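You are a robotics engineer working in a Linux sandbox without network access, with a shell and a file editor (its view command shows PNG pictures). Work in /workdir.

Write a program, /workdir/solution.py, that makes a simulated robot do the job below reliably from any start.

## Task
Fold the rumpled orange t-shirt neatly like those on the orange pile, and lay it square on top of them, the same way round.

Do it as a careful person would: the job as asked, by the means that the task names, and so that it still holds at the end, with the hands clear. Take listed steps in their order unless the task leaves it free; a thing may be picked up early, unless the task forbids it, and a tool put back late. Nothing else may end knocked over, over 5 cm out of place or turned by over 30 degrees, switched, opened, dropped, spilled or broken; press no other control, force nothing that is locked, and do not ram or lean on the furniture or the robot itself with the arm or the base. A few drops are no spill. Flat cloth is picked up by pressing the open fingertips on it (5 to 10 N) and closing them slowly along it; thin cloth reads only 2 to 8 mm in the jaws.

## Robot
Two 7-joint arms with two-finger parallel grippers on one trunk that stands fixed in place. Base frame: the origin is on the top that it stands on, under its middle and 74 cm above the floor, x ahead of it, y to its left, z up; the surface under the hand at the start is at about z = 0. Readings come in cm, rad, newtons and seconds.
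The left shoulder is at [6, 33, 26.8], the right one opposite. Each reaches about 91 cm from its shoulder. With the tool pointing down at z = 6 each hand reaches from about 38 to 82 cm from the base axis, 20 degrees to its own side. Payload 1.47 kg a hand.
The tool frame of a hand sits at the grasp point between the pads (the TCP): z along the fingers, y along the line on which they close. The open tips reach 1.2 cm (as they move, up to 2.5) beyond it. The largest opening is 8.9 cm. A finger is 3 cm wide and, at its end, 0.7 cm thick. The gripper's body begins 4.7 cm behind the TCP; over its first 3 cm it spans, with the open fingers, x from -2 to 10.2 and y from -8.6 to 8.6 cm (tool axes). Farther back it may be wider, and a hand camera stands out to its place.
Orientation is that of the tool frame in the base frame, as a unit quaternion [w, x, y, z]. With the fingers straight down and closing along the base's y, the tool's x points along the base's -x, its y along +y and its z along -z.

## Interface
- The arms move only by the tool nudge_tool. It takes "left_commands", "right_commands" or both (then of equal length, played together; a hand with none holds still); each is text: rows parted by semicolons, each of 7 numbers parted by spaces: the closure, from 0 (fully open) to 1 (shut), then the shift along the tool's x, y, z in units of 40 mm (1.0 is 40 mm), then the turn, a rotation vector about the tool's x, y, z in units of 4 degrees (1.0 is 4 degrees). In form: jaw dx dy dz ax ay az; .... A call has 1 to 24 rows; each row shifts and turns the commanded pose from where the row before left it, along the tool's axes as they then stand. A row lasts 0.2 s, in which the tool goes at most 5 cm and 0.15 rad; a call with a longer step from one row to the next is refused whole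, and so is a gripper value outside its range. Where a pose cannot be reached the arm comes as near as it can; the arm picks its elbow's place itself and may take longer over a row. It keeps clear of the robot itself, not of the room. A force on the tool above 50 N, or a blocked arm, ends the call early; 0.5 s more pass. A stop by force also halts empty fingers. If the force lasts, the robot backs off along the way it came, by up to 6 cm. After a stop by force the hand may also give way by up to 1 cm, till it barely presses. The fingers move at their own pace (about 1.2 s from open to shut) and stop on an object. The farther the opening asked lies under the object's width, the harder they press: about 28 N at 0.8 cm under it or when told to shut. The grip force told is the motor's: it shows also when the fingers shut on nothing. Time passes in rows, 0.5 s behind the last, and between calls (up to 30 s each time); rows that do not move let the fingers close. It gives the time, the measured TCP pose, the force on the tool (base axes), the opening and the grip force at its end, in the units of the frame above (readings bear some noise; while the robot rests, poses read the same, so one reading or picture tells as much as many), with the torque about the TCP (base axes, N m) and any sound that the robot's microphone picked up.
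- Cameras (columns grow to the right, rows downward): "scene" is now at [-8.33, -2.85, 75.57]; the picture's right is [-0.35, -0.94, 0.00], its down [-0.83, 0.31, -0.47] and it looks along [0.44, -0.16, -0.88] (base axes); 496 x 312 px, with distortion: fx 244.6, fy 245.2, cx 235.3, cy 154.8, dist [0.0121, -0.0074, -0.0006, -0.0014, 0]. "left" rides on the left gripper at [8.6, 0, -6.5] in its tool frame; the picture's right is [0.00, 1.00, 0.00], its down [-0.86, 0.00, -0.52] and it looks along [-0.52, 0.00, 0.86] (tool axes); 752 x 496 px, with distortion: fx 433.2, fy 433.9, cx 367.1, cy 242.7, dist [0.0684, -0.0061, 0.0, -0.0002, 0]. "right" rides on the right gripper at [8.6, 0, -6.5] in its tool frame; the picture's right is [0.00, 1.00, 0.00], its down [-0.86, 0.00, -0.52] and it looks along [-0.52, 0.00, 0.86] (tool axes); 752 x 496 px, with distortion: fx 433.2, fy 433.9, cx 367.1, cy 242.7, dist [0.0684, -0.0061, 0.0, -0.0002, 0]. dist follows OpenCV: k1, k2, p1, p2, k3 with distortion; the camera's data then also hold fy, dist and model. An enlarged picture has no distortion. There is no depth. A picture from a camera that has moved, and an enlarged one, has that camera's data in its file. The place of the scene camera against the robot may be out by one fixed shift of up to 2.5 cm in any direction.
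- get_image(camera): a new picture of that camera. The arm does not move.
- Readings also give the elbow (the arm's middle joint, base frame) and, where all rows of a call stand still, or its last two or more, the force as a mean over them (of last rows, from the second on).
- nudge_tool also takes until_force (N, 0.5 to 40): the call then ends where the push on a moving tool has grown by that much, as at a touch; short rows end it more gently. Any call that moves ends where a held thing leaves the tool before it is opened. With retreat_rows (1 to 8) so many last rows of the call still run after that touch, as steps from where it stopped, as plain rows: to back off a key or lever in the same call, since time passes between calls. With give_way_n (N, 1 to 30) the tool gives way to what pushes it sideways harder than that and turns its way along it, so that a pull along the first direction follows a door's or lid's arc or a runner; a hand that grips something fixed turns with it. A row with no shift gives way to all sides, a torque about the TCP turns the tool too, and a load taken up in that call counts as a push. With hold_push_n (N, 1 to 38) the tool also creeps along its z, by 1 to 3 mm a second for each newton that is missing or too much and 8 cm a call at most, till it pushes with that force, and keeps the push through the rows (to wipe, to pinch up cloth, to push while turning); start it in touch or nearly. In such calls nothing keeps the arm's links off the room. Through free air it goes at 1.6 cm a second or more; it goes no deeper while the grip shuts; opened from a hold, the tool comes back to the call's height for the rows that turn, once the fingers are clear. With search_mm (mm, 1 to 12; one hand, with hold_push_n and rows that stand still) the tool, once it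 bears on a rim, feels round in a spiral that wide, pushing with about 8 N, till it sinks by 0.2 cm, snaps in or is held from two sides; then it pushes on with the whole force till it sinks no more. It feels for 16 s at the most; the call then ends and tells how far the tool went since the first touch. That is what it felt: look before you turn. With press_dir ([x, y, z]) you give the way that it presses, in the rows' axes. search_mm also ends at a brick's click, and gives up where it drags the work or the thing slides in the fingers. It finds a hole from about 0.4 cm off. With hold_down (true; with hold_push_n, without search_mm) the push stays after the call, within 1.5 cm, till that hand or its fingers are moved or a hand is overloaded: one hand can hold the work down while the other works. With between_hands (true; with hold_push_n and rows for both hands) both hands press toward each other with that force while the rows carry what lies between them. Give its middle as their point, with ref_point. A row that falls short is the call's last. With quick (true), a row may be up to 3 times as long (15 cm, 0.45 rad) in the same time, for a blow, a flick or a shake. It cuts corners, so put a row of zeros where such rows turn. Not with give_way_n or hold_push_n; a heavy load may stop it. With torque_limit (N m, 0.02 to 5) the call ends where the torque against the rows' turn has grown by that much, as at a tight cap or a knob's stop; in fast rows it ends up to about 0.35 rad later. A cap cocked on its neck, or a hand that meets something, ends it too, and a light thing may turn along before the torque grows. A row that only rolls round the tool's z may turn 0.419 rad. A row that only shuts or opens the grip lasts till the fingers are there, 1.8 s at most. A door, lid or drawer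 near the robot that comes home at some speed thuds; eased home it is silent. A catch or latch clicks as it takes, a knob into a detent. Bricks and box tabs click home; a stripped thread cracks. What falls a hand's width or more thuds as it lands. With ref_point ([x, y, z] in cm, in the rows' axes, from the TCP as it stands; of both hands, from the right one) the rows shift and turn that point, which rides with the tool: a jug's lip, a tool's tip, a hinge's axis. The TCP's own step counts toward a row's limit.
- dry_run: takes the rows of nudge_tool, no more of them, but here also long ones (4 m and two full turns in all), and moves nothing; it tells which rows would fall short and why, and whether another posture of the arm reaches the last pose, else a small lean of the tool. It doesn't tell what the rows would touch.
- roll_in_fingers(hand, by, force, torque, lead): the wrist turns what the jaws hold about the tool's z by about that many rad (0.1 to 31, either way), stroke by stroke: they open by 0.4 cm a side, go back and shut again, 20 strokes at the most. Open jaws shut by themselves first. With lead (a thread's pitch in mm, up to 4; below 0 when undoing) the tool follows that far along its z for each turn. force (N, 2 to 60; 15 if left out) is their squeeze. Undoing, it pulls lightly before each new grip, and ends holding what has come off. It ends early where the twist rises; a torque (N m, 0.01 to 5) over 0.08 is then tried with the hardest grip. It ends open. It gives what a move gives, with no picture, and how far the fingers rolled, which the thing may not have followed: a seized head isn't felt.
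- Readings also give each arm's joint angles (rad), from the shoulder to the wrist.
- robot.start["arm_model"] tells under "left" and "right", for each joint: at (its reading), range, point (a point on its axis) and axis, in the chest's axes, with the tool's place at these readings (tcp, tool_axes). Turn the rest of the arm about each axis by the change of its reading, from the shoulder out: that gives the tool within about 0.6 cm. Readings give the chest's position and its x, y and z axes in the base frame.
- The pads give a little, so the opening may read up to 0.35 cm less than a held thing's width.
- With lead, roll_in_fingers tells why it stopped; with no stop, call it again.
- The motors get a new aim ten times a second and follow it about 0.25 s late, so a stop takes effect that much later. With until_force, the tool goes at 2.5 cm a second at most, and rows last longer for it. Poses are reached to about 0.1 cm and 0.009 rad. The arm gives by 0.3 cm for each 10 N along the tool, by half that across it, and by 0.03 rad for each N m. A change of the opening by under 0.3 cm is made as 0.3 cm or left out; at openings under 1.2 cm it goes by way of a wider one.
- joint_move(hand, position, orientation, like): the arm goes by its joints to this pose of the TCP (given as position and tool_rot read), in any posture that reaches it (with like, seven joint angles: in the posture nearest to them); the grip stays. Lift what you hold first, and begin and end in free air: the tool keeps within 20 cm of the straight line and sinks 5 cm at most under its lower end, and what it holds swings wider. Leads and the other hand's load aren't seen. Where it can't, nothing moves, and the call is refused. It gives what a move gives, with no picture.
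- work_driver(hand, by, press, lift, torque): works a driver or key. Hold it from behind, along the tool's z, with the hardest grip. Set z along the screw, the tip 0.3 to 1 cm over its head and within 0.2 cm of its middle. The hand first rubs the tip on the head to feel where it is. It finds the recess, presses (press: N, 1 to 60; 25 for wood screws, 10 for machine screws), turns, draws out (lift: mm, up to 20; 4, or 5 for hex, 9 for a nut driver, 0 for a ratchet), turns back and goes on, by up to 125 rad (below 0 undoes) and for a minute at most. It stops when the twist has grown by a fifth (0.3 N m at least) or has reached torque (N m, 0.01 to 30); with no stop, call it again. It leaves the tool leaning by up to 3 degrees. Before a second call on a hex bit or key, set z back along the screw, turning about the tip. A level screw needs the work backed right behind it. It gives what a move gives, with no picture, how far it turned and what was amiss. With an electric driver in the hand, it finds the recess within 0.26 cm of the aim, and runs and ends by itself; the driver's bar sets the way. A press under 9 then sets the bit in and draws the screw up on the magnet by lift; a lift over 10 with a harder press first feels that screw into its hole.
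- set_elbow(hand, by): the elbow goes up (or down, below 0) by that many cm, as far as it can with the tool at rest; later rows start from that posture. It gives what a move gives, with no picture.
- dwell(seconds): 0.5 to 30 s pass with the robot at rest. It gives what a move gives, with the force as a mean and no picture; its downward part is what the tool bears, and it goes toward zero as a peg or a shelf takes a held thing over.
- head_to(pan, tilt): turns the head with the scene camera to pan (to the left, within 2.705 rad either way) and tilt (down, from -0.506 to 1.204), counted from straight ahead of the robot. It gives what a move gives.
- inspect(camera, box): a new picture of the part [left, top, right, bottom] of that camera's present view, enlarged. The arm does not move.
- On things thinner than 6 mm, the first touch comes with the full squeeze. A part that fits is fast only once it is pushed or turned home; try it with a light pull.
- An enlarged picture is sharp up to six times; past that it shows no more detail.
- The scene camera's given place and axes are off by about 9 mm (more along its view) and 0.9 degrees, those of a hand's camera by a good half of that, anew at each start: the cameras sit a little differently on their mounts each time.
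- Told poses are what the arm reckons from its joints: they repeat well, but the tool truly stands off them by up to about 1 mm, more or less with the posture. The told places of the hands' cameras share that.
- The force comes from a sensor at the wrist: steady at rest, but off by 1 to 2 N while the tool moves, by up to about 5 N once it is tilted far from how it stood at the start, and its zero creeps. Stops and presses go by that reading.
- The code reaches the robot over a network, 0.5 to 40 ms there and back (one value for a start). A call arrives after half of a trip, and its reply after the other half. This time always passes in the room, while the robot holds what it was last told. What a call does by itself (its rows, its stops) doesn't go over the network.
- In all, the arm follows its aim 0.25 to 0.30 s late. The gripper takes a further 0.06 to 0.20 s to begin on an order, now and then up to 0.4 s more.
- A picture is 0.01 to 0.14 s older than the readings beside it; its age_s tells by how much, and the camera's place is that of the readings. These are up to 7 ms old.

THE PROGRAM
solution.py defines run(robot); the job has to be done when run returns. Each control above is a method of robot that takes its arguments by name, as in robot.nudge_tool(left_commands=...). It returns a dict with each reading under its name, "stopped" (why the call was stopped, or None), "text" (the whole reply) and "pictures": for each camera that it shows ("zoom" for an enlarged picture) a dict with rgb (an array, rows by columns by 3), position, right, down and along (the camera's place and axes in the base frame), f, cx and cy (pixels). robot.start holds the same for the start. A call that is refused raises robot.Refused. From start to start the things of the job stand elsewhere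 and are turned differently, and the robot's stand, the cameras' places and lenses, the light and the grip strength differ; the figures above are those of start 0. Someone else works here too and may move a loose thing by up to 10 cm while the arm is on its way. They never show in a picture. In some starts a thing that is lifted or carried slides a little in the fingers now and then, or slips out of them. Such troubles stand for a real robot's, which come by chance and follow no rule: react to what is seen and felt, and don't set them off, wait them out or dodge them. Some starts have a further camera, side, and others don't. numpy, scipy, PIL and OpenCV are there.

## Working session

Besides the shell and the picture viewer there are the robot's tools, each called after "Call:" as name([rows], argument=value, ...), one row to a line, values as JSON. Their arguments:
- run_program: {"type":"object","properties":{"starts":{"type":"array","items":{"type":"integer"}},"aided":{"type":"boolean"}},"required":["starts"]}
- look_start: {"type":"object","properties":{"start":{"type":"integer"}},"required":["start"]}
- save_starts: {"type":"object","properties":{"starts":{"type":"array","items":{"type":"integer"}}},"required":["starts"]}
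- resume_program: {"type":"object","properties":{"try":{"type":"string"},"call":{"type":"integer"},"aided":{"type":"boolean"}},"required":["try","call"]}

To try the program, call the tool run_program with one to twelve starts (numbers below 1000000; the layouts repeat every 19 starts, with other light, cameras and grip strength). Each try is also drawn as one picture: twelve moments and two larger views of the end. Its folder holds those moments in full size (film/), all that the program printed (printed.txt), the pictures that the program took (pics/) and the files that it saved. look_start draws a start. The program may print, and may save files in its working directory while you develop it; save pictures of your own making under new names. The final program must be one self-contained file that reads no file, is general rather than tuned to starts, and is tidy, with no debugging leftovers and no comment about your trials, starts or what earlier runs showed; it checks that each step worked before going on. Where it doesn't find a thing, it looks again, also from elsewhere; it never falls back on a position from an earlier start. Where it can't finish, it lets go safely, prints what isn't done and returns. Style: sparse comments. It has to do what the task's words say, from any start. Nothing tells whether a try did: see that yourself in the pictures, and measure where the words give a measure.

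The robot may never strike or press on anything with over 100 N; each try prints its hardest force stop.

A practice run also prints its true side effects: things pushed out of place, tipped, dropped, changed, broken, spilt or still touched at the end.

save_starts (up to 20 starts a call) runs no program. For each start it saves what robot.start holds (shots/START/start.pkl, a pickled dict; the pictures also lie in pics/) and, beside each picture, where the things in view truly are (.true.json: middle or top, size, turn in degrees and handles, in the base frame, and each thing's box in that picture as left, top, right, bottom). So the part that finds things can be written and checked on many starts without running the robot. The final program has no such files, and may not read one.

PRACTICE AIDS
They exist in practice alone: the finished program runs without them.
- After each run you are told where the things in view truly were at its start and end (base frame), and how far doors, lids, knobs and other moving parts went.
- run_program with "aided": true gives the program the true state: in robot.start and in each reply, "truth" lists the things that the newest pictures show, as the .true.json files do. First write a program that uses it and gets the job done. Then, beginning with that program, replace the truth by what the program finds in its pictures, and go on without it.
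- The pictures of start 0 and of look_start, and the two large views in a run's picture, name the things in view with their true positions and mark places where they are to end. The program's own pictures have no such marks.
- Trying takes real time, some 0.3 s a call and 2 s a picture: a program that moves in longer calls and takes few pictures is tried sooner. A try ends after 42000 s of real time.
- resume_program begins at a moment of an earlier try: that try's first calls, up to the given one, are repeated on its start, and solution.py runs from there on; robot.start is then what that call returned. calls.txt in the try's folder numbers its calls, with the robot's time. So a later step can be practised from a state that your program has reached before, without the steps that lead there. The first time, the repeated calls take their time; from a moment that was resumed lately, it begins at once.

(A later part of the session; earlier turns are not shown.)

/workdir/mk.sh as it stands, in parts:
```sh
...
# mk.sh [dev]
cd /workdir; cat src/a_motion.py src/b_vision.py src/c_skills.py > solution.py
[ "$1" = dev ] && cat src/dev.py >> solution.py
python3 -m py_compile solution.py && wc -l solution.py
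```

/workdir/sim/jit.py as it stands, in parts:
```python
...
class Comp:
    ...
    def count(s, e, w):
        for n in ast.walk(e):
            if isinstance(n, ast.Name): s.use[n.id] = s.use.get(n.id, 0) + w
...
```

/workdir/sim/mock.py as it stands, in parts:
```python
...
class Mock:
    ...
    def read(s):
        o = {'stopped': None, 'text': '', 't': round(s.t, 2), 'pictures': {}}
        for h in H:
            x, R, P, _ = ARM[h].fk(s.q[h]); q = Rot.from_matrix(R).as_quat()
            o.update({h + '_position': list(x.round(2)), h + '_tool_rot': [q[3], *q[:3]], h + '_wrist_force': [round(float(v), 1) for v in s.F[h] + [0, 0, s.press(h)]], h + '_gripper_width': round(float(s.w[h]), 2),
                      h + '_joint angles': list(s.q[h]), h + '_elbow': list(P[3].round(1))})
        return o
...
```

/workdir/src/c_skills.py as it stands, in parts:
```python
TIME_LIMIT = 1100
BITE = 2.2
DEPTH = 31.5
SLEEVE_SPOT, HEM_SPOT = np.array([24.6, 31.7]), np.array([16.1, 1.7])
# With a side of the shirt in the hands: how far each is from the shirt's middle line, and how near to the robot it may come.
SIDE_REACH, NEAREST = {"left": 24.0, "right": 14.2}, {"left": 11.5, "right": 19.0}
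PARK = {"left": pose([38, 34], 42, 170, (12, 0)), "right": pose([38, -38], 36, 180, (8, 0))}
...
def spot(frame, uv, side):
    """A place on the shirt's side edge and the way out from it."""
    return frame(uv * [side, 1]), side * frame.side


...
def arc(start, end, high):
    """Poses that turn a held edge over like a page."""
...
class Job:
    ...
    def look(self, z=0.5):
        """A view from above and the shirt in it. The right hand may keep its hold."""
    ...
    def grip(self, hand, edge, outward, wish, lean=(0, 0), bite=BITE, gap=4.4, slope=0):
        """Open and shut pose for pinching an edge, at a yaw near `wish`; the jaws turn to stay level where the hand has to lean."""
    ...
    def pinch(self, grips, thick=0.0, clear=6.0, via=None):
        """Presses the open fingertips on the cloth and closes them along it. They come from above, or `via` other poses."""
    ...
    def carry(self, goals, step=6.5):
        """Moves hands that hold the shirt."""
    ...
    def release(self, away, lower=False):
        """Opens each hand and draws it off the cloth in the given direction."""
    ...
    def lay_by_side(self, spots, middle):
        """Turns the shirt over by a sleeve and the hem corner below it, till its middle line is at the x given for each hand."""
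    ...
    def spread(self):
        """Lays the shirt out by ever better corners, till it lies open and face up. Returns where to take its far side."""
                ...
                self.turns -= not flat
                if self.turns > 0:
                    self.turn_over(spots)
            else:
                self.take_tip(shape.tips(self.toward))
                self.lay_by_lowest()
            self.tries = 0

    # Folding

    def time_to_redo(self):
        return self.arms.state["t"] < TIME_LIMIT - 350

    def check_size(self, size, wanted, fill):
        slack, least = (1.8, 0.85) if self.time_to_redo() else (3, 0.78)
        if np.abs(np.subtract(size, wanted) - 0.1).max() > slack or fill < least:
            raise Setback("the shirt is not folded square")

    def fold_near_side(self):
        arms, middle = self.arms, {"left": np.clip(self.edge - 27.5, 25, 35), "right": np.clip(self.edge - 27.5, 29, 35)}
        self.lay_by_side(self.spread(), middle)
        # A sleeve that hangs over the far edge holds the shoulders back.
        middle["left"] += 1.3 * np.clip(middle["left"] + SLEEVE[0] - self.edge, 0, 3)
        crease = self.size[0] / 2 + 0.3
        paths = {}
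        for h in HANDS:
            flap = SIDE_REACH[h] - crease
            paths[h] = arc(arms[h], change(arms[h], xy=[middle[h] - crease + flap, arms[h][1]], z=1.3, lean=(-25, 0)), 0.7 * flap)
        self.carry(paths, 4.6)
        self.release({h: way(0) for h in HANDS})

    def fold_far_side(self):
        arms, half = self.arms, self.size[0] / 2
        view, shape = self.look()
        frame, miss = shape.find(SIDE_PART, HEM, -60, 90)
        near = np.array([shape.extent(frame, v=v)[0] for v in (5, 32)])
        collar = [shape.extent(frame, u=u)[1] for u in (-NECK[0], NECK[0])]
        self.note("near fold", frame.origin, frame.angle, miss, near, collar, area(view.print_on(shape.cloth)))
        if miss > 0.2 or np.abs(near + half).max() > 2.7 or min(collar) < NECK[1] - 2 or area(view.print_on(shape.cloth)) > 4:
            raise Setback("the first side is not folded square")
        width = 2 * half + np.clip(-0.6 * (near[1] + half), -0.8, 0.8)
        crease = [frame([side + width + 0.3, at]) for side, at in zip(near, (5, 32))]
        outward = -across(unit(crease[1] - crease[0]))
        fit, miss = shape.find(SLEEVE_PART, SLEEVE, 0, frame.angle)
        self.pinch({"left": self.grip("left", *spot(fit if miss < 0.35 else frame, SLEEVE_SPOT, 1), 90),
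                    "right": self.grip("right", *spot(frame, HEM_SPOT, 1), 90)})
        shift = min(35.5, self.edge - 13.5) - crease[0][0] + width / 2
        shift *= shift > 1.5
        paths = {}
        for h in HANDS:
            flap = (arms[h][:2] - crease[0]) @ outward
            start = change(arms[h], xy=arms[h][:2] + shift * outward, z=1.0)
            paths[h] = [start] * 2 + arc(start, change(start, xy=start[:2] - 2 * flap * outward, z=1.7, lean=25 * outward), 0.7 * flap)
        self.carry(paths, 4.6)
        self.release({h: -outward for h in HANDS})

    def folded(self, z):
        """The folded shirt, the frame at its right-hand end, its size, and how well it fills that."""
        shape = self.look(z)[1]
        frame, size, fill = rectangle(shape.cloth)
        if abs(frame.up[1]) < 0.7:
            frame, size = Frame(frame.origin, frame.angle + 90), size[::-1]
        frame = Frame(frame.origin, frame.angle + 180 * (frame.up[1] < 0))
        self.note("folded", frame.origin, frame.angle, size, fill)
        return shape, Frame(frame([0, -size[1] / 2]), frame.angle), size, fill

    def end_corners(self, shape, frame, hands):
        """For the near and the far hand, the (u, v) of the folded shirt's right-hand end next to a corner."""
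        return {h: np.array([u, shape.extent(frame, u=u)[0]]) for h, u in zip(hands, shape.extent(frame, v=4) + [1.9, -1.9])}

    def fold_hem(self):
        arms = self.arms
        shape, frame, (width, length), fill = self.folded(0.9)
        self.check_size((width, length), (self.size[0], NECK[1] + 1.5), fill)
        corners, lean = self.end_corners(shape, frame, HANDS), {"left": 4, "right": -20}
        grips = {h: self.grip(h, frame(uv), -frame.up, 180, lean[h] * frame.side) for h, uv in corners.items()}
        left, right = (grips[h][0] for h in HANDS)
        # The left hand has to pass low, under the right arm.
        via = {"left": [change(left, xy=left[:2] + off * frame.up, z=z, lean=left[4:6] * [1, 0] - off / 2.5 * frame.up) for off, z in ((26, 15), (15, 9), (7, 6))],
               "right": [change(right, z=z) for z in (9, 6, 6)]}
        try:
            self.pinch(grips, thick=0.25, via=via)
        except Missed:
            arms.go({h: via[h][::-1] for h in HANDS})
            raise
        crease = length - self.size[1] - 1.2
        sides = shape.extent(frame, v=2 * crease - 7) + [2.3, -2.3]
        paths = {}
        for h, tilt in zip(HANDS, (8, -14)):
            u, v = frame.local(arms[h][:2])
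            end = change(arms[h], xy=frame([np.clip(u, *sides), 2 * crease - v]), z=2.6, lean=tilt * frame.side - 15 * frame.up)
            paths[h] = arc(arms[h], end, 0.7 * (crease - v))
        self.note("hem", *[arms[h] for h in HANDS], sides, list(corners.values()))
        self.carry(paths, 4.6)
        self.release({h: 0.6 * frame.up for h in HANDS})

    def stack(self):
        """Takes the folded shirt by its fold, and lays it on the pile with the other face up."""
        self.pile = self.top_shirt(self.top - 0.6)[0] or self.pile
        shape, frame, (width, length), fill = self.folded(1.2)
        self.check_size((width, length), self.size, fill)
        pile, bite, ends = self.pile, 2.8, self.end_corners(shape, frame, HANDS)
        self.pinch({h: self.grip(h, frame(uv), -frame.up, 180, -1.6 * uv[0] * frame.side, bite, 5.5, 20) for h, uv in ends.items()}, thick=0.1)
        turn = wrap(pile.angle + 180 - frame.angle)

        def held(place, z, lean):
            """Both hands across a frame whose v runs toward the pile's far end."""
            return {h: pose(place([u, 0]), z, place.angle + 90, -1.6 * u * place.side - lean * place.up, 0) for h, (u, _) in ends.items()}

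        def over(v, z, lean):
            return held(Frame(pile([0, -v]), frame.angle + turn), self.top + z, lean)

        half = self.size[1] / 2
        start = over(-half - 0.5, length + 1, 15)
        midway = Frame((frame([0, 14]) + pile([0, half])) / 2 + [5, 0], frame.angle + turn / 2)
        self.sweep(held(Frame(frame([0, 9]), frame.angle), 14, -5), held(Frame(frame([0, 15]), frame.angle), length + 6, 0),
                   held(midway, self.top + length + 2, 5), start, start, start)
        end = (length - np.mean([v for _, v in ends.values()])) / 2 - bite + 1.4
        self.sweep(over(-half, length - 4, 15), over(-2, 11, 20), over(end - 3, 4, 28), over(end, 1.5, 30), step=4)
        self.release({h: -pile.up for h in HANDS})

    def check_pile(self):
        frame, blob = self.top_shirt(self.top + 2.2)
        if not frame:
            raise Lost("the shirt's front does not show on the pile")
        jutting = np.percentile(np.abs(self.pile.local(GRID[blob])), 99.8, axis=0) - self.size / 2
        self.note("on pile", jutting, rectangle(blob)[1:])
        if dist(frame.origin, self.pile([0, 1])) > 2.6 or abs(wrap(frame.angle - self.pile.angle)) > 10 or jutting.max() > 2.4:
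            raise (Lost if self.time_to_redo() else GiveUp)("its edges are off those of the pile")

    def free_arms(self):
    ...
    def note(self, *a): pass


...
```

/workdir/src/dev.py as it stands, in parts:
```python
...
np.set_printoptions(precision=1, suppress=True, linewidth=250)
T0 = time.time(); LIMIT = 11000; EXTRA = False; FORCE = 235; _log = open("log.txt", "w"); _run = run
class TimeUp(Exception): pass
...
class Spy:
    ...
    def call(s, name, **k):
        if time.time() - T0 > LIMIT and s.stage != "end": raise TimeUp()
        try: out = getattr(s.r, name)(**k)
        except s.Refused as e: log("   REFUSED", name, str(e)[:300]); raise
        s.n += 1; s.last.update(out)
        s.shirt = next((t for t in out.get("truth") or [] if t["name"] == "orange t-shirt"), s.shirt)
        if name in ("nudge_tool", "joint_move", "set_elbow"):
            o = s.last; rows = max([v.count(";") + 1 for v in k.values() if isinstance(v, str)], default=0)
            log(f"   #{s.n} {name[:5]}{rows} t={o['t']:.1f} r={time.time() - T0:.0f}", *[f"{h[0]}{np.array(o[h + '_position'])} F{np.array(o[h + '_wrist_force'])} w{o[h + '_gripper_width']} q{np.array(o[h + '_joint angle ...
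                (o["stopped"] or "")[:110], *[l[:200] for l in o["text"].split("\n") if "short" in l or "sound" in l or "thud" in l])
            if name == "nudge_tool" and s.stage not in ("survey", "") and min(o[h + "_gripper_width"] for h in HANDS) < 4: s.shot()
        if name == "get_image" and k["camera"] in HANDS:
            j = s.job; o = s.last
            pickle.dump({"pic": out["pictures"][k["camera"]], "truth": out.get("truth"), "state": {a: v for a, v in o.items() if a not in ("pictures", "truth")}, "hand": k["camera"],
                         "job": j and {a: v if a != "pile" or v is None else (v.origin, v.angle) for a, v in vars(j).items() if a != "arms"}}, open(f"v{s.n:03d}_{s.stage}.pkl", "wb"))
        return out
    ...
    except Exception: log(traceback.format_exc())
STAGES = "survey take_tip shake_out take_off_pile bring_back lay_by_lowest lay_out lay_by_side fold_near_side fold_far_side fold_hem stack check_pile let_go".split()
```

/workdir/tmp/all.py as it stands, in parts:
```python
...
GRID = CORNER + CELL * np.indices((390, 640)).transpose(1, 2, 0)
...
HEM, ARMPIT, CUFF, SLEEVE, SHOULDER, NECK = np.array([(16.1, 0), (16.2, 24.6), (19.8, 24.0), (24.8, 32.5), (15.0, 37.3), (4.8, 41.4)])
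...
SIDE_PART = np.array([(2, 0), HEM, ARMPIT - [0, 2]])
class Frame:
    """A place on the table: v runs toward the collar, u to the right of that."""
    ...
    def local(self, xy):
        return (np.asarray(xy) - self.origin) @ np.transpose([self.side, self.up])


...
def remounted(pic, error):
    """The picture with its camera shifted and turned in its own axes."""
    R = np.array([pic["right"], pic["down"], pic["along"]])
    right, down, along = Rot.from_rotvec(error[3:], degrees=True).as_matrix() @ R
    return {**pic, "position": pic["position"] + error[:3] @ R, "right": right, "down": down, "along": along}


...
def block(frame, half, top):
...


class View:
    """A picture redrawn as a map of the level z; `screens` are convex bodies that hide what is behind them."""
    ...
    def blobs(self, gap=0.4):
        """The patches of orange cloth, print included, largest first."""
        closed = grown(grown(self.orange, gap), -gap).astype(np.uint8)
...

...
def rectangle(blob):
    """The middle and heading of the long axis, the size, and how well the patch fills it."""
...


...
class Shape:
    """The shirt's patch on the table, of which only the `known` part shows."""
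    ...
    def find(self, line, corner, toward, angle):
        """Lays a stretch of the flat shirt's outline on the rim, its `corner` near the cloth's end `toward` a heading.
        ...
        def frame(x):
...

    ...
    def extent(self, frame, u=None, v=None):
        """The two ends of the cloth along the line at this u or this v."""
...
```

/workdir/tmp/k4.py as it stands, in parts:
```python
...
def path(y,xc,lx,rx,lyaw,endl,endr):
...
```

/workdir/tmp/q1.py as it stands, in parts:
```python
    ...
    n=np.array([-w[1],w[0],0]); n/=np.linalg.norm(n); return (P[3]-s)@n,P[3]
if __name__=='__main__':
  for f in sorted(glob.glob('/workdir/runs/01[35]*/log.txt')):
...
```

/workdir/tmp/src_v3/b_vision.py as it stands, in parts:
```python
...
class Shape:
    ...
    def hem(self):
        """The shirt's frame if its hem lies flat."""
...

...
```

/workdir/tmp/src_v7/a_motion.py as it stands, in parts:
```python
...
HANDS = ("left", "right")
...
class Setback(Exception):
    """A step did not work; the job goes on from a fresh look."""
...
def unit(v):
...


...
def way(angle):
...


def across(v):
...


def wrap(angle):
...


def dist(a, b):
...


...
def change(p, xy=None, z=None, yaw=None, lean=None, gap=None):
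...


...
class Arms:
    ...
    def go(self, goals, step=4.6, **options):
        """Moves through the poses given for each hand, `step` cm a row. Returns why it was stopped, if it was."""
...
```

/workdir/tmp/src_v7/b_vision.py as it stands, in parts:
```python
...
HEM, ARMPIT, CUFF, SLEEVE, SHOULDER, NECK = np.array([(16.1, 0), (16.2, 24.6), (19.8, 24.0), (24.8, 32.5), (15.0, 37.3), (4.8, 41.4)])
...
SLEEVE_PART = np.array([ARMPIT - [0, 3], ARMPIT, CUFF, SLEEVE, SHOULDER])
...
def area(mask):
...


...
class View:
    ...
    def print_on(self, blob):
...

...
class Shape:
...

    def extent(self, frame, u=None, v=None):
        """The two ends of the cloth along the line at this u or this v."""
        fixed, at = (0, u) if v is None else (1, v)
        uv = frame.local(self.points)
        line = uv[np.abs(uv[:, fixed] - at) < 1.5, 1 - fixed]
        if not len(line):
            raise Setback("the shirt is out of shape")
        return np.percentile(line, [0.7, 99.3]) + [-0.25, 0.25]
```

View /workdir/tmp/m1.png

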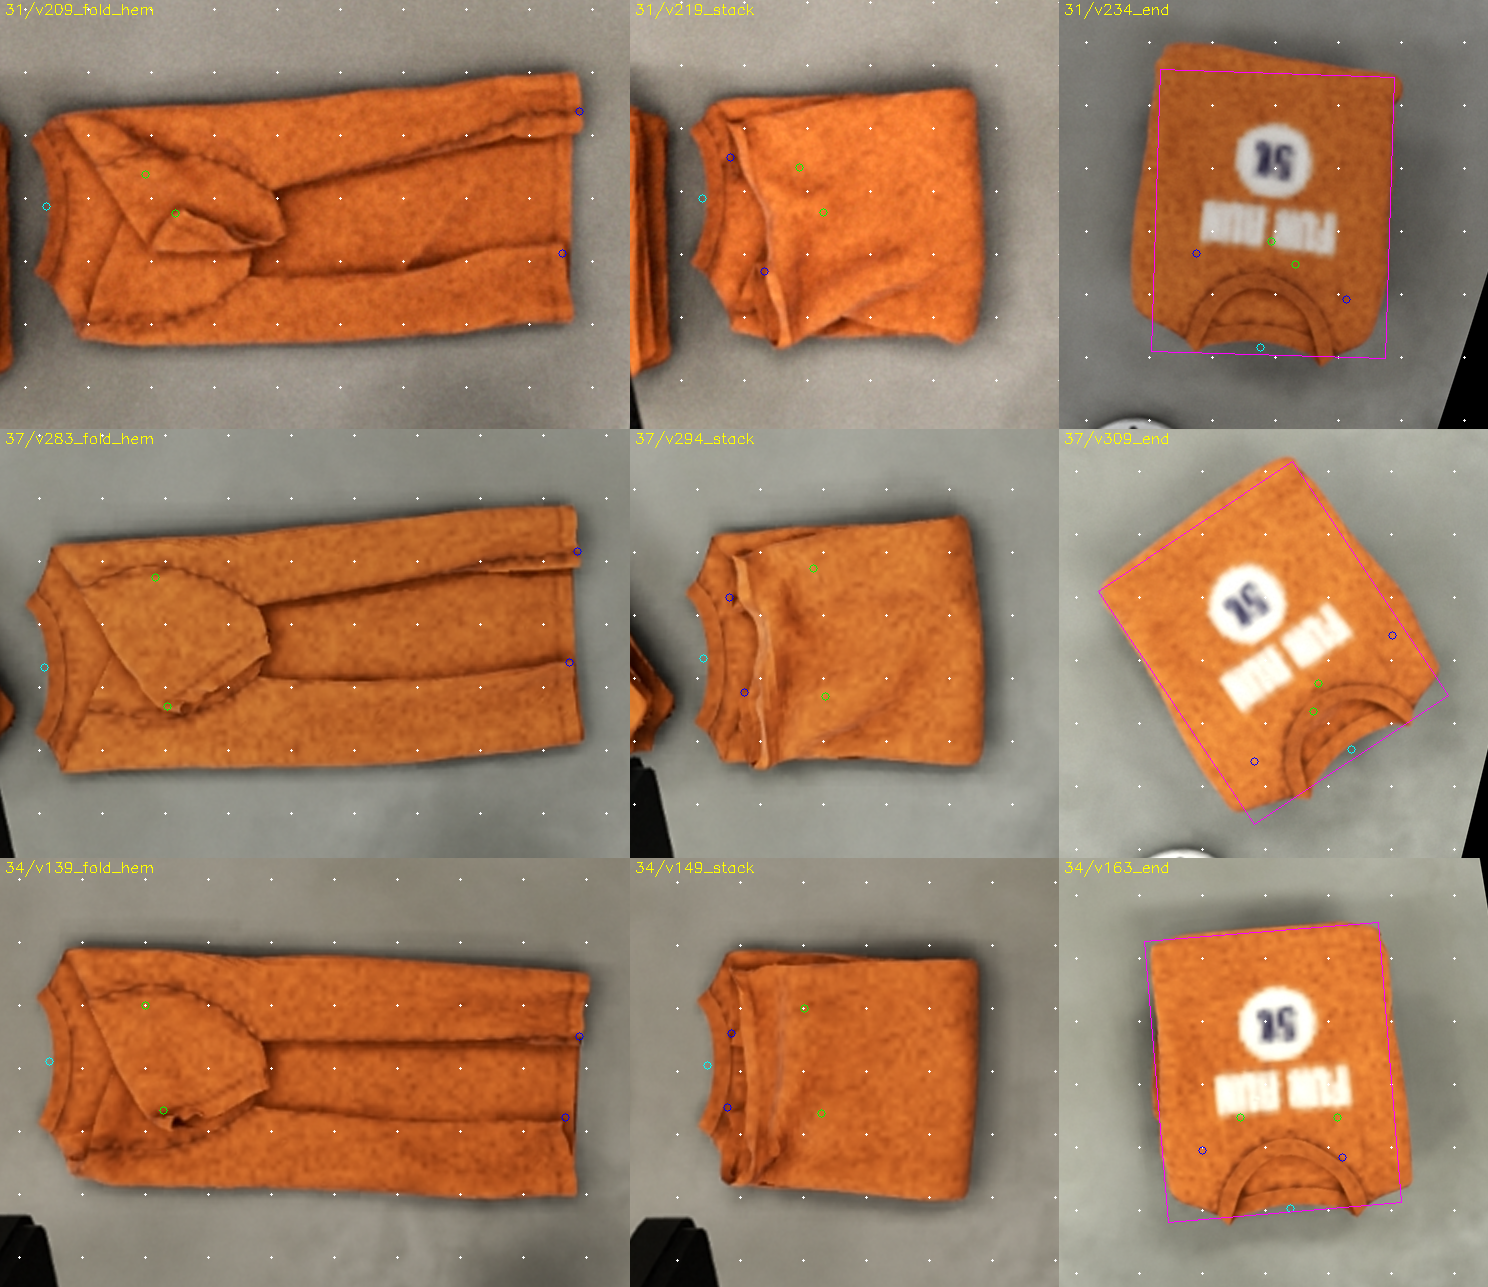

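View /workdir/tmp/m2.png

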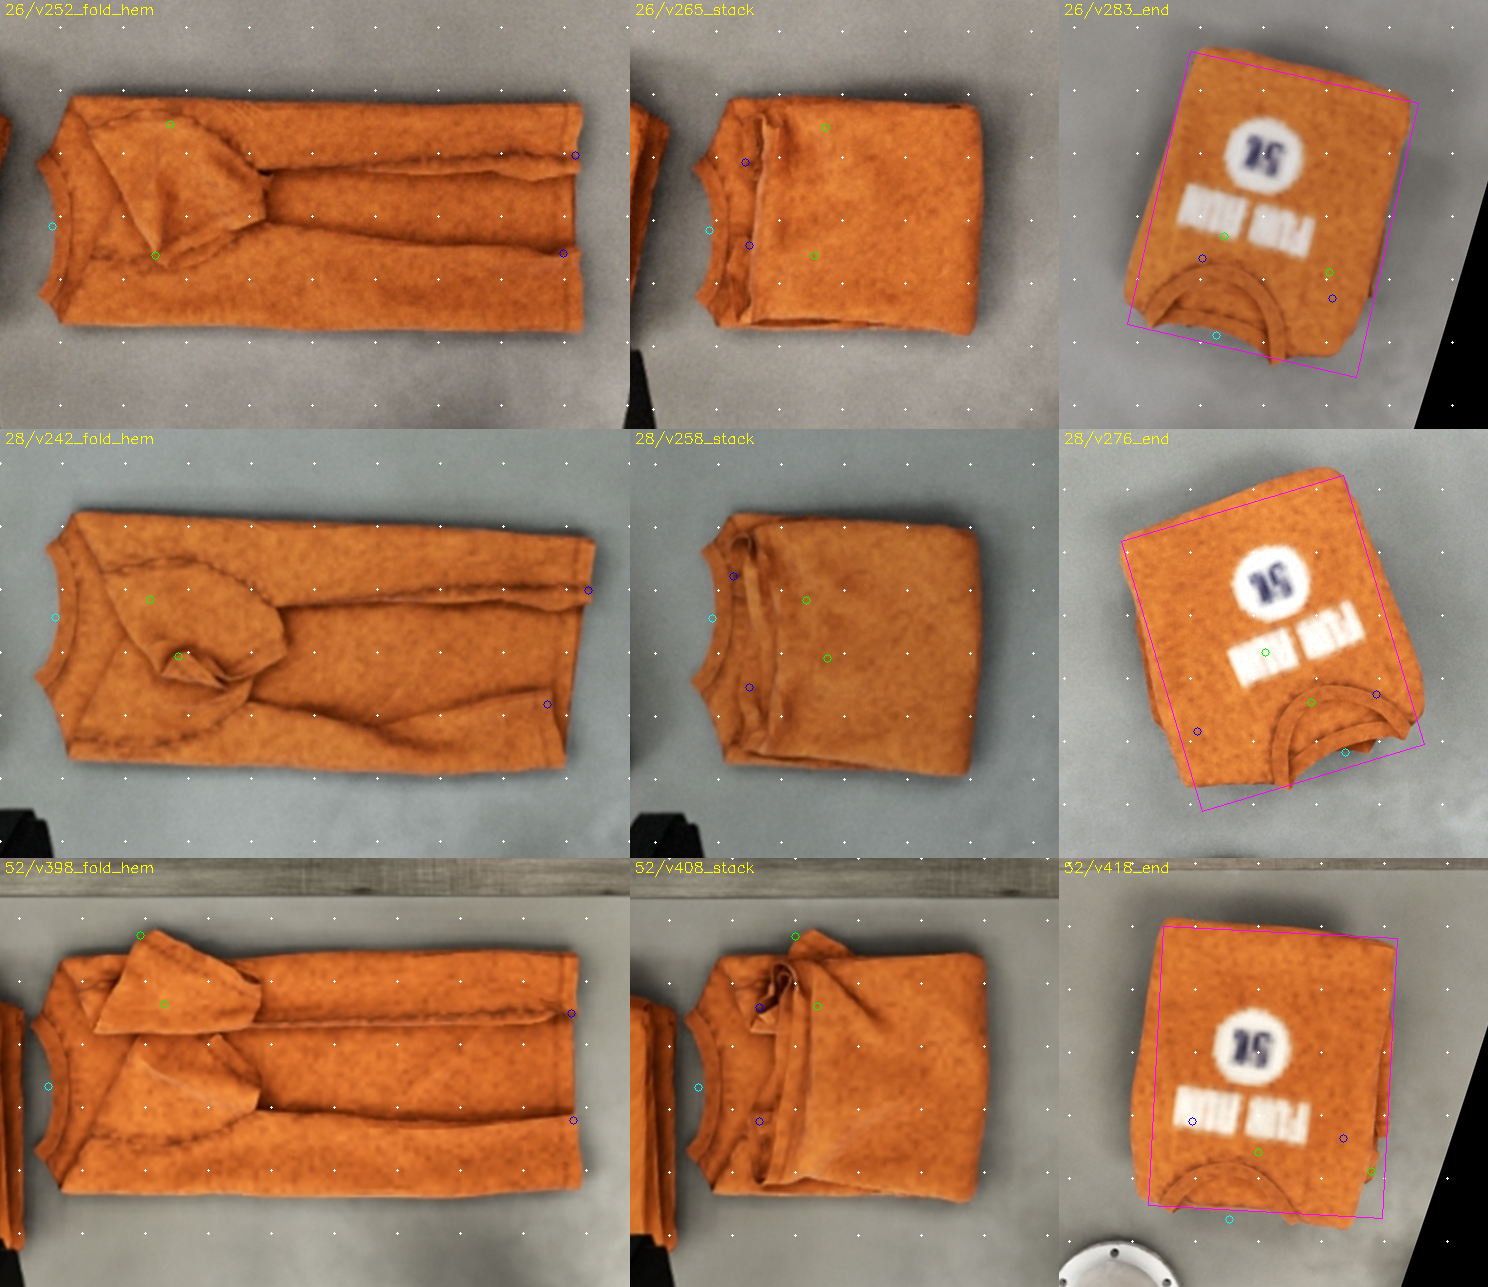

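```bash
cd /workdir; python3 ov.py 019 7 3.6 52:20:400 31:100:205; python3 -c "
import cv2; print(cv2.imread('/workdir/tmp/m.png').shape)"
```

```text
(1365, 1666, 3)
```

View /workdir/tmp/m.png

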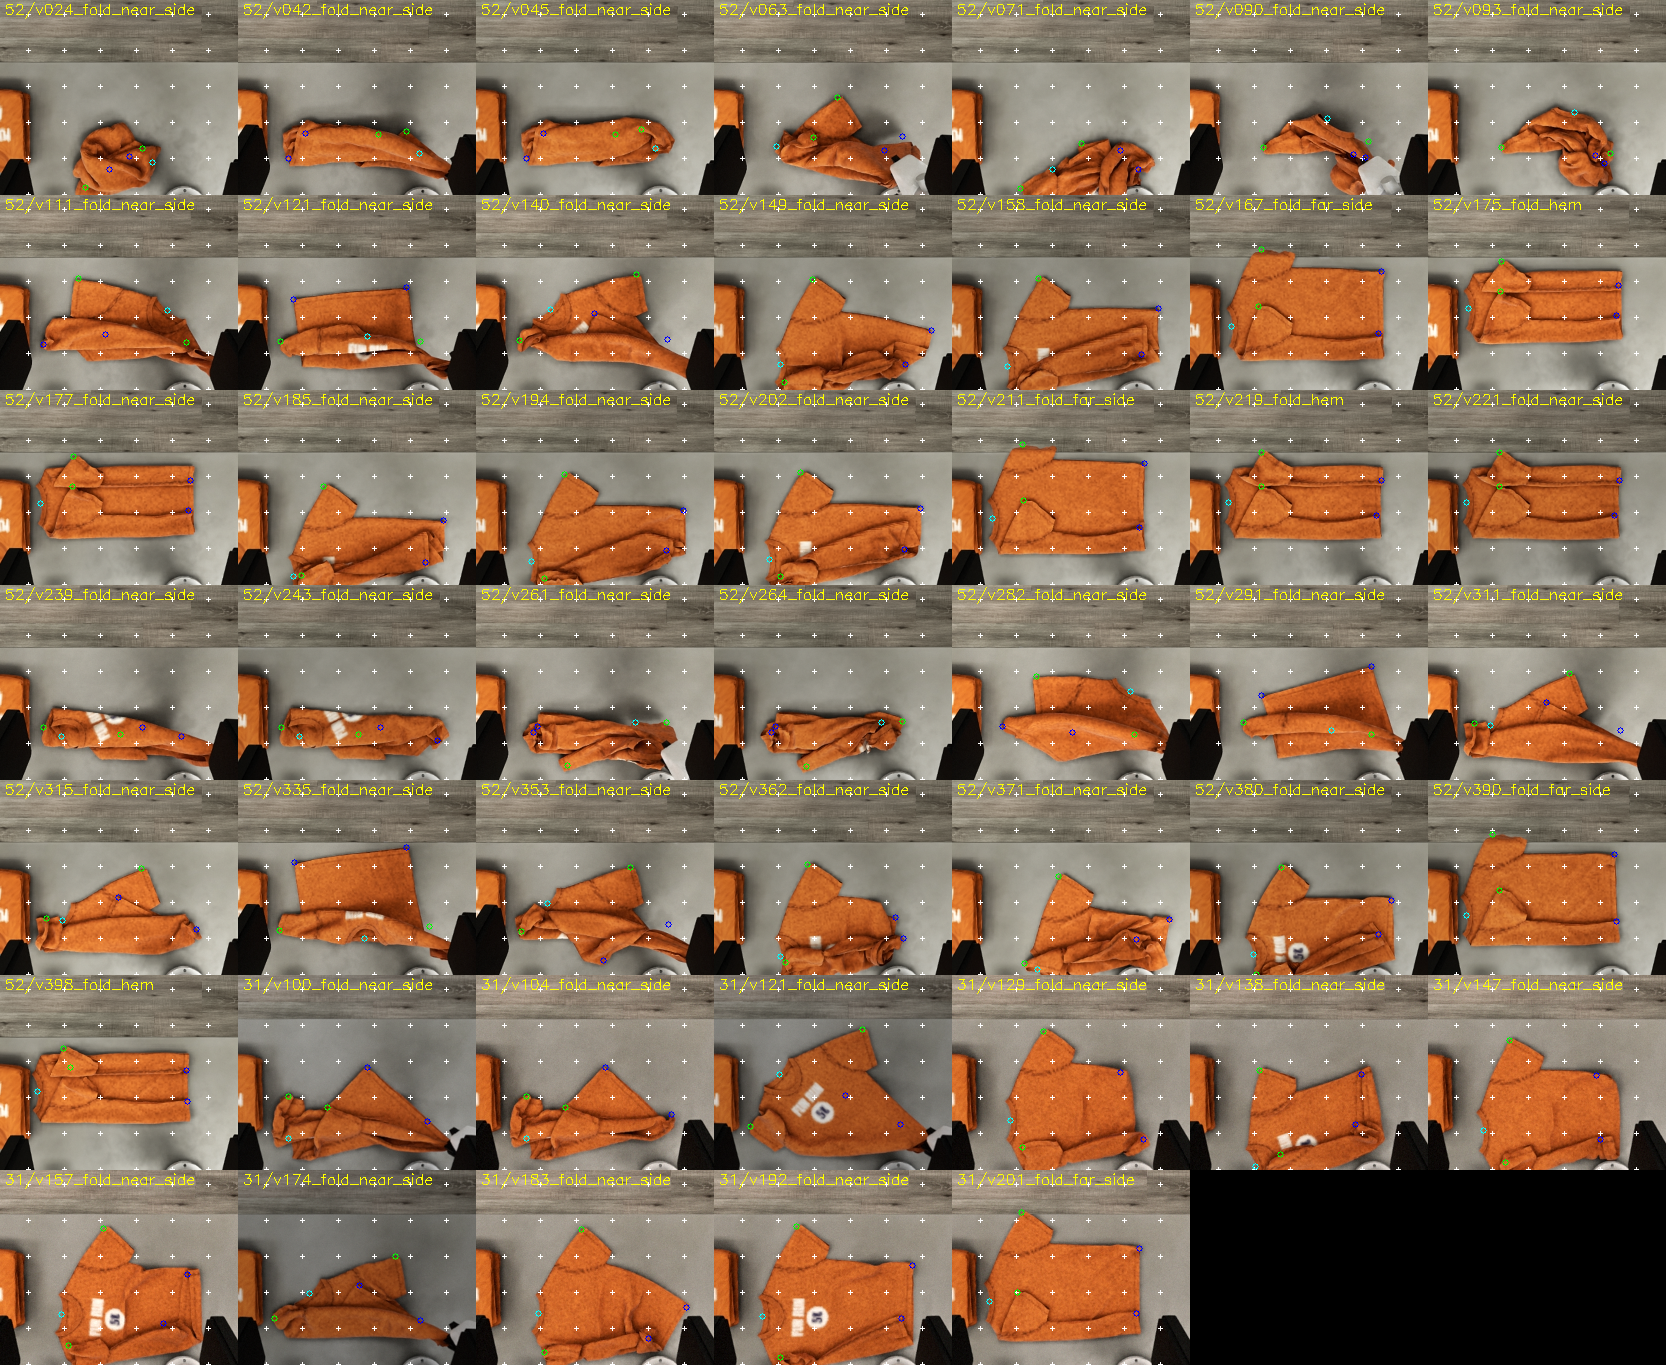

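```bash
cd /workdir; cat lib.py | head -20; cat > tmp/f1.py <<'EOF'
import sys,glob,pickle,numpy as np
sys.path.insert(0,'/workdir'); import lib
from lib import *
np.set_printoptions(precision=1,suppress=True,linewidth=250)
def load(f,z=0.5):
    d=pickle.load(open(f,'rb')); j=d['job']; pic=remounted(d['pic'],j['mount'][d['hand']])
    v=View(pic,z,[block(Frame(*j['pile']),j['size']/2+1.3,j['top']+0.3)])
    table=(np.abs(GRID[...,1])<55)&(GRID[...,0]>0)&(GRID[...,0]<j['edge']+1)
    sh=Shape(max([b&table for b in v.blobs()],key=area),v.seen&(GRID[...,0]<j['edge']-0.3))
    t=next((t for t in d.get('truth') or [] if t['name']=='orange t-shirt'),None)
    return sh,j,t,v
def collar(sh,frame):
    uv=frame.local(sh.points); out=[]
    for sg in (-1,1):
        p=uv[(sg*uv[:,0]>0.5)&(sg*uv[:,0]<9)]; out.append(p[p[:,1]>p[:,1].max()-0.5].mean(0))
    return np.array(out)
if __name__=='__main__':
  for d in sorted(glob.glob('/workdir/runs/01[3579]_*')):
    fs=sorted(glob.glob(d+'/v*.pkl'))
    for a,b in zip(fs,fs[1:]):
        if 'fold_far_side' in a and 'fold_hem' in b:
            sh,j,t,_=load(a); frame,miss=sh.find(SIDE_PART,HEM,-60,90); half=j['size'][0]/2
            near=np.array([sh.extent(frame,v=v)[0] for v in (5,20,32,35.5)]); c=collar(sh,frame); tn=frame.local(t['neck'][:2])
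            width=2*half+np.clip(-0.6*(near[2]+half),-0.8,0.8)
            s2,_,t2,_=load(b,0.9); f2,size,fill=rectangle(s2.cloth); f2=Frame(f2.origin,f2.angle+180*(f2.up[1]<0)); f2=Frame(f2([0,-size[1]/2]),f2.angle)
            ext=np.array([s2.extent(f2,v=v) for v in (5,20,32,36.5)]); c2=collar(s2,f2); tn2=f2.local(t2['neck'][:2])
            print(d.split('/')[-1].replace('_start',' ').ljust(7),'E%.0f a%.0f'%(j['edge'],frame.angle),'near',near,'collar u %.1f (true %.1f) dv %.1f'%(c[:,0].mean(),tn[0],c[1,1]-c[0,1]),'| plan %.1f got'%width,np.diff(ext)[:,0],'n,f %.1f %.1f'%(c2[:,0].mean()-ext[3,0],ext[3,1]-c2[:,0].mean()),'off %.1f (true %.1f)'%(c2[:,0].mean(),tn2[0]),'rect %.1f'%size[0])
EOF
cd tmp; python3 f1.py
```

```text
import pickle,glob,sys,numpy as np,cv2
np.set_printoptions(precision=2,suppress=True,linewidth=220)
src=''.join(open(f'/workdir/src/{n}.py').read() for n in ('a_motion','b_vision','c_skills'))
exec(compile(src,'sol','exec'))
class FakeArms(Arms):
    def __init__(s,state): s.state=state
def loadv(f,z=0.5,pile=True,mount=False):
    d=pickle.load(open(f,'rb')); a=FakeArms(d['state']); scr=a.fingers(d.get('hand','right')); j=d.get('job')
    if pile and j and j.get('pile') is not None: scr.append(block(Frame(*j['pile']),j['size']/2+1.3,j['top']+0.3))
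    pic=remounted(d['pic'],j['mount'][d['hand']]) if mount else d['pic']
    return d,View(pic,z,scr)
013 0   E57 a88 near [-9.4 -9.6 -9.7 -9.6] collar u -0.7 (true -0.5) dv 0.5 | plan 18.9 got [19.7 20.1 19.7 19.5] n,f 9.4 10.1 off -0.5 (true -0.4) rect 19.8
013 14  E47 a94 near [ -9.2 -10.  -10.7 -10.8] collar u -0.1 (true -0.1) dv -0.6 | plan 19.4 got [21.  20.5 20.5 19.8] n,f 9.9 9.9 off -0.6 (true 0.9) rect 20.8
013 2   E62 a91 near [-9.1 -8.7 -8.4 -8.5] collar u -0.2 (true -0.3) dv 0.5 | plan 18.0 got [17.9 17.9 17.9 18.3] n,f 8.4 9.9 off -0.8 (true -0.9) rect 18.0
015 18  E52 a95 near [-7.7 -8.2 -7.9 -7.9] collar u -0.2 (true -0.3) dv -0.5 | plan 17.7 got [19.1 19.2 18.8 18.6] n,f 8.0 10.6 off -0.9 (true -1.1) rect 19.2
015 3   E58 a87 near [-10.1 -10.6 -10.8 -11. ] collar u -0.5 (true -0.7) dv 0.7 | plan 19.6 got [20.7 20.5 20.3 20. ] n,f 10.8 9.2 off 1.1 (true 0.9) rect 20.6
015 36  E62 a90 near [-9.2 -9.5 -9.  -9. ] collar u -0.5 (true -0.7) dv 0.8 | plan 18.5 got [18.3 18.9 18.9 18.8] n,f 8.6 10.1 off -0.8 (true -1.0) rect 18.7
015 5   E62 a87 near [-9.4 -9.8 -9.8 -9.8] collar u -1.1 (true -1.0) dv 0.1 | plan 18.7 got [18.5 19.  18.9 18.9] n,f 9.2 9.7 off -0.3 (true -0.4) rect 18.7
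017 20  E57 a87 near [-8.6 -9.  -9.3 -9.4] collar u -0.0 (true -0.0) dv 0.2 | plan 18.5 got [19.1 19.5 18.9 19.3] n,f 10.1 9.2 off 0.6 (true 0.5) rect 19.2
017 25  E62 a87 near [-8.6 -8.5 -9.1 -9.3] collar u -1.3 (true -1.3) dv 0.5 | plan 18.3 got [18.5 18.3 18.5 18.7] n,f 8.3 10.4 off -1.1 (true -1.2) rect 18.5
017 27  E62 a87 near [ -9.4  -9.7  -9.9 -10.1] collar u -0.7 (true -0.8) dv 0.6 | plan 18.8 got [18.7 18.9 18.9 19.3] n,f 9.7 9.6 off 0.1 (true -0.1) rect 19.0
017 29  E62 a89 near [-8.4 -8.5 -8.6 -8.5] collar u 0.2 (true 0.2) dv 0.0 | plan 17.9 got [18.5 18.5 18.9 18.7] n,f 9.3 9.4 off -0.1 (true -0.2) rect 18.6
017 30  E62 a88 near [-9.9 -9.7 -9.6 -9.6] collar u -1.0 (true -0.7) dv 0.3 | plan 18.7 got [18.5 18.3 18.7 19.1] n,f 9.3 9.7 off -0.2 (true -0.2) rect 18.8
017 32  E62 a90 near [-9.8 -9.8 -9.7 -9.7] collar u -0.6 (true -0.5) dv -0.2 | plan 18.7 got [19.1 18.7 18.7 18.9] n,f 9.1 9.8 off -0.3 (true -0.3) rect 18.8
019 26  E62 a88 near [-10.1 -10.7 -10.5 -10.3] collar u -1.2 (true -1.0) dv 0.4 | plan 19.4 got [18.9 19.6 19.5 19.5] n,f 9.5 9.9 off -0.1 (true -0.1) rect 19.4
019 26  E62 a89 near [-8.  -7.9 -7.9 -8. ] collar u -0.5 (true -0.3) dv 0.4 | plan 17.8 got [18.5 18.5 18.5 18.7] n,f 7.7 10.9 off -1.5 (true -1.3) rect 18.4
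019 28  E57 a88 near [ -9.7  -9.8 -10.2 -10.4] collar u -0.6 (true -0.8) dv 0.8 | plan 19.0 got [19.1 19.3 19.5 19.5] n,f 9.8 9.7 off 0.1 (true -0.2) rect 19.4
019 28  E57 a85 near [ -9.7 -10.4 -10.5 -11. ] collar u 0.1 (true 0.1) dv 0.3 | plan 19.2 got [19.2 20.  20.1 20.1] n,f 11.6 8.5 off 1.6 (true 1.4) rect 19.9
019 31  E52 a89 near [ -9.  -10.6 -11.  -11.2] collar u -0.0 (true -0.3) dv 0.6 | plan 19.4 got [20.1 19.9 19.5 19.2] n,f 11.2 8.1 off 1.6 (true 2.0) rect 20.4
019 34  E62 a86 near [ -9.6  -9.7 -10.2 -10.4] collar u -0.5 (true -0.9) dv 0.8 | plan 19.1 got [18.7 19.1 19.1 19.1] n,f 10.0 9.1 off 0.4 (true 0.1) rect 19.0
019 37  E52 a92 near [ -9.1  -9.9 -10.  -10. ] collar u -0.9 (true -1.2) dv 0.2 | plan 19.0 got [19.5 19.9 20.  20.2] n,f 9.6 10.6 off -0.6 (true -0.7) rect 20.1
019 37  E52 a92 near [-8.4 -9.4 -9.2 -9.5] collar u -0.9 (true -1.3) dv 0.4 | plan 18.5 got [19.7 19.6 18.7 18.6] n,f 9.2 9.4 off 0.5 (true 0.2) rect 19.7
019 52  E47 a88 near [ -8.9  -9.7 -10.3 -10.6] collar u -1.3 (true -1.4) dv 0.8 | plan 19.2 got [19.7 20.1 22.7 20.3] n,f 9.6 10.7 off -1.9 (true -1.8) rect 23.0
019 52  E47 a88 near [ -9.1 -10.2 -10.6 -10.8] collar u -1.2 (true -1.3) dv 0.6 | plan 19.4 got [20.5 20.7 24.1 20.8] n,f 10.3 10.5 off -1.8 (true -2.5) rect 24.1
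019 52  E47 a91 near [-9.1 -9.5 -9.2 -9.4] collar u -0.2 (true -0.7) dv -0.1 | plan 18.5 got [19.7 19.9 20.7 20.3] n,f 10.3 10.0 off -0.4 (true -2.1) rect 21.1
```

```bash
cd /workdir; python3 - <<'EOF'
def sub(f,a,b):
    s=open(f).read(); assert s.count(a)==1,(f,a,s.count(a)); open(f,'w').write(s.replace(a,b))
A,B,C='src/a_motion.py','src/b_vision.py','src/c_skills.py'
s=open(C).read()
i,j=s.index('    # Folding'),s.index('    def stack(self)')
s=s[:i]+'''    # Folding

    def time_to_redo(self):
        return self.arms.state["t"] < TIME_LIMIT - 350

    def check_fold(self, errors, allowed):
        """Turns a fold down that is off by more than is allowed; twice as much once it is too late to begin again."""
        if np.abs(errors).max() > allowed * (1 if self.time_to_redo() else 2):
            raise Setback("the shirt is not folded square")

    def fold_near_side(self):
        arms, middle = self.arms, {"left": np.clip(self.edge - 27.5, 25, 35), "right": np.clip(self.edge - 27.5, 29, 35)}
        self.lay_by_side(self.spread(), middle)
        # The shoulders lag where the hand had to rise to draw them, and more where the far sleeve hangs over the edge.
        middle["left"] += min(0.4 * (32 - middle["left"]), 0.7) + np.clip(middle["left"] + SLEEVE[0] - self.edge, 0, 3)
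        paths = {}
        for h in HANDS:
            crease = self.size[0] / 2 + 0.3 - TAPER / 2 * (h == "right")
            flap = SIDE_REACH[h] - crease
            paths[h] = arc(arms[h], change(arms[h], xy=[middle[h] - crease + flap, arms[h][1]], z=1.3, lean=(-25, 0)), 0.7 * flap)
        self.carry(paths, 4.6)
        self.release({h: way(0) for h in HANDS})

    def draw_in(self, place, outward):
        """Pulls a sleeve that hangs over the far edge onto the table. Returns its tip."""
        self.pinch({"left": self.grip("left", place, outward, 90)})
        here = self.arms["left"]
        self.carry({"left": change(here, xy=here[:2] - (place[0] - self.edge - 1) * outward, z=1.8)}, 2.5)
        self.release({"left": np.zeros(2)})
        return self.look()[1].tip(way(20))[0]

    def fold_far_side(self):
        arms, half = self.arms, self.size[0] / 2
        view, shape = self.look()
        frame, miss = shape.find(SIDE_PART, HEM, -60, 90)
        near, collar = np.array([shape.extent(frame, v=v)[0] for v in (3, 33)]), shape.collar(frame)
        excess = [TAPER / 2, collar[:, 0].mean()] - near - half
        self.note("near fold", frame.origin, frame.angle, miss, excess, collar.ravel(), area(view.print_on(shape.cloth)))
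        if miss > 0.2 or collar[:, 1].min() < NECK[1] - 2 or area(view.print_on(shape.cloth)) > 4:
            raise Setback("the shirt does not lie flat on its face")
        self.check_fold(excess, 1.4)
        widths = 2 * half + np.array([-TAPER, np.clip(0.7 * excess[1], -1, 0.7)])
        crease = [frame([u + 0.2, v]) for u, v in zip(near + widths, (3, 33))]
        outward = -across(unit(crease[1] - crease[0]))
        fit, miss = shape.find(SLEEVE_PART, SLEEVE, 0, frame.angle)
        sleeve, out = spot(fit if miss < 0.35 else frame, SLEEVE_SPOT, 1)
        tip = self.draw_in(sleeve, out) if sleeve[0] > self.edge + 2 else sleeve
        self.pinch({"left": self.grip("left", tip, out, 90), "right": self.grip("right", *spot(frame, HEM_SPOT, 1), 90)})
        # The shirt is first drawn out to where both hands can reach its hem.
        shift = min(35.5, self.edge - 13.5) - crease[0][0] + widths[0] / 2
        shift *= shift > 1.5
        paths = {}
        for h in HANDS:
            taut = change(arms[h], xy=arms[h][:2] + (sleeve - tip) * (h == "left"), z=1.0)
            flap = (taut[:2] - crease[0]) @ outward + 0.12 * shift
            start = change(taut, xy=taut[:2] + shift * outward)
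            paths[h] = [taut, start, start] + arc(start, change(start, xy=start[:2] - 2 * flap * outward, z=1.7, lean=25 * outward), 0.7 * flap)
        self.carry(paths, 4.6)
        self.release({h: -outward for h in HANDS})

    def folded(self, z, length):
        """Checks the folded shirt against the pile's width and this length. Returns it, the frame at its right-hand end and its length."""
        shape = self.look(z)[1]
        frame, size, fill = rectangle(shape.cloth)
        if abs(frame.up[1]) < 0.7:
            frame, size = Frame(frame.origin, frame.angle + 90), size[::-1]
        frame = Frame(frame.origin, frame.angle + 180 * (frame.up[1] < 0))
        self.note("folded", frame.origin, frame.angle, size, fill, np.array([np.ptp(shape.extent(frame, v=v)) for v in np.linspace(3 - size[1] / 2, size[1] / 2 - 6, 3)]))
        self.check_fold([*(size - [self.size[0], length]), 8 * (1 - fill)], 1.6)
        return shape, Frame(frame([0, -size[1] / 2]), frame.angle), size[1]

    def end_corners(self, shape, frame):
        """For the near and the far hand, the (u, v) of the folded shirt's right-hand end next to a corner."""
        sides = shape.extent(frame, v=3).mean() + np.array([-7.2, 7.2])
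        return {h: np.array([u, shape.extent(frame, u=u)[0]]) for h, u in zip(HANDS, sides)}

    def fold_hem(self):
        arms = self.arms
        shape, frame, length = self.folded(0.9, NECK[1] + 1.8)
        corners, lean = self.end_corners(shape, frame), {"left": 4, "right": -20}
        grips = {h: self.grip(h, frame(uv), -frame.up, 180, lean[h] * frame.side) for h, uv in corners.items()}
        left, right = (grips[h][0] for h in HANDS)
        # The left hand has to pass low, under the right arm.
        via = {"left": [change(left, xy=left[:2] + off * frame.up, z=z, lean=left[4:6] * [1, 0] - off / 2.5 * frame.up) for off, z in ((26, 15), (15, 9), (7, 6))],
               "right": [change(right, z=z) for z in (9, 6, 6)]}
        try:
            self.pinch(grips, thick=0.25, via=via)
        except Missed:
            arms.go({h: via[h][::-1] for h in HANDS})
            raise
        crease = length - self.size[1] - 0.4
        aside = shape.extent(frame, v=2 * crease - 7).mean() - shape.extent(frame, v=3).mean()
        paths = {}
        for h, tilt in zip(HANDS, (8, -14)):
            u, v = frame.local(arms[h][:2])
            end = change(arms[h], xy=frame([u + aside, 2 * crease - v]), z=2.6, lean=tilt * frame.side - 15 * frame.up)
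            paths[h] = arc(arms[h], end, 0.7 * (crease - v))
        self.carry(paths, 4.6)
        self.release({h: 0.6 * frame.up for h in HANDS})

'''+s[j:]
open(C,'w').write(s)
sub(C,'''        shape, frame, (width, length), fill = self.folded(1.2)
        self.check_size((width, length), self.size, fill)
        pile, bite, ends = self.pile, 2.8, self.end_corners(shape, frame, HANDS)
''','''        shape, frame, length = self.folded(1.2, self.size[1] - 0.3)
        pile, bite, ends = self.pile, 2.8, self.end_corners(shape, frame)
''')
sub(C,'''        self.note("on pile", jutting, rectangle(blob)[1:])
        if dist(frame.origin, self.pile([0, 1])) > 2.6 or abs(wrap(frame.angle - self.pile.angle)) > 10 or jutting.max() > 2.4:
''','''        self.note("on pile", jutting, rectangle(blob)[1:])
        errors = *jutting, *(rectangle(blob)[1] - self.size), dist(frame.origin, self.pile([0, 1])) - 0.4, wrap(frame.angle - self.pile.angle) / 4.5
        if np.abs(errors).max() > 2.2:
''')
sub(C,'DEPTH = 31.5\n','''DEPTH = 31.5
# The hem is folded this much narrower than the shoulders, since its flaps open a little while the shirt is carried.
TAPER = 2.0
''')
sub(B,'''    def extent(self, frame, u=None, v=None):''','''    def collar(self, frame):
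        """The (u, v) of the collar's two points."""
        uv = frame.local(self.points)
        halves = [uv[np.abs(uv[:, 0] - u) < 4.3] for u in (-NECK[0], NECK[0])]
        if not all(map(len, halves)):
            raise Setback("the shirt is out of shape")
        return np.array([p[p[:, 1] > p[:, 1].max() - 0.5].mean(0) for p in halves])

    def extent(self, frame, u=None, v=None):''')
sub('src/dev.py','LIMIT = 11000; EXTRA = False; FORCE = 235','LIMIT = 9000; EXTRA = False; FORCE = 0')
sub('src/dev.py','STAGES = "survey','STAGES = "draw_in survey')
EOF
./mk.sh dev; (T=280 sim/flat.sh 14 24 -35 30 0 | cut -c1-170 | tail -30)
```

```text
1138 solution.py
  t=19 far side 0.28 0.06 30.24 7
  t=19 print 46.96
t=24 pinch (20,32 w0.34) (14,1 w0.34) x0
t=31 lay_by_side (20,32 w0.34) (14,1 w0.34) x0
t=35 fold_near_side - - x0
  t=37 near fold [ 25.5 -34.3] 98.5 0.1 [-2.3 -5. ] [-2.1 40.2  5.8 40.3] 0.0
t=37 fold_far_side FAIL - - x0
  t=37 SETBACK the shirt is not folded square
  t=38 far side 0.35 0.14 30.78 5
  t=38 print 0.0
t=43 pinch (-23,31 w0.34) (-15,1 w0.34) x0
t=50 lay_by_side (-23,31 w0.34) (-15,1 w0.34) x0
  t=55 far side 0.35 0.11 31.18 5
  t=55 print 40.32
t=60 pinch (24,31 w0.34) (15,1 w0.34) x0
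t=66 lay_by_side (24,31 w0.34) (15,1 w0.34) x38
t=70 fold_near_side - - x114
  t=73 near fold [ 25.7 -36. ] 89.32 0.18 [-1.6 -0.7] [-4.5 39.9  6.6 40. ] 0.56
t=73 fold_far_side FAIL - - x114
  t=73 SETBACK the shirt is not folded square
  t=74 far side 0.37 0.12 30.83 3
  t=74 print 0.6
t=79 pinch (-17,32 w0.38) (-14,1 w0.34) x108
t=86 lay_by_side (-17,32 w0.38) (-14,1 w0.34) x62
  t=90 far side 0.29 0.14 30.74 3
  t=90 print 0.0
t=95 pinch (24,31 w0.34) (15,2 w0.34) x123
t=102 lay_by_side (24,31 w0.34) (15,2 w0.34) x69
  t=107 far side 0.33 0.11 30.85 3
  t=107 print 2.48
```

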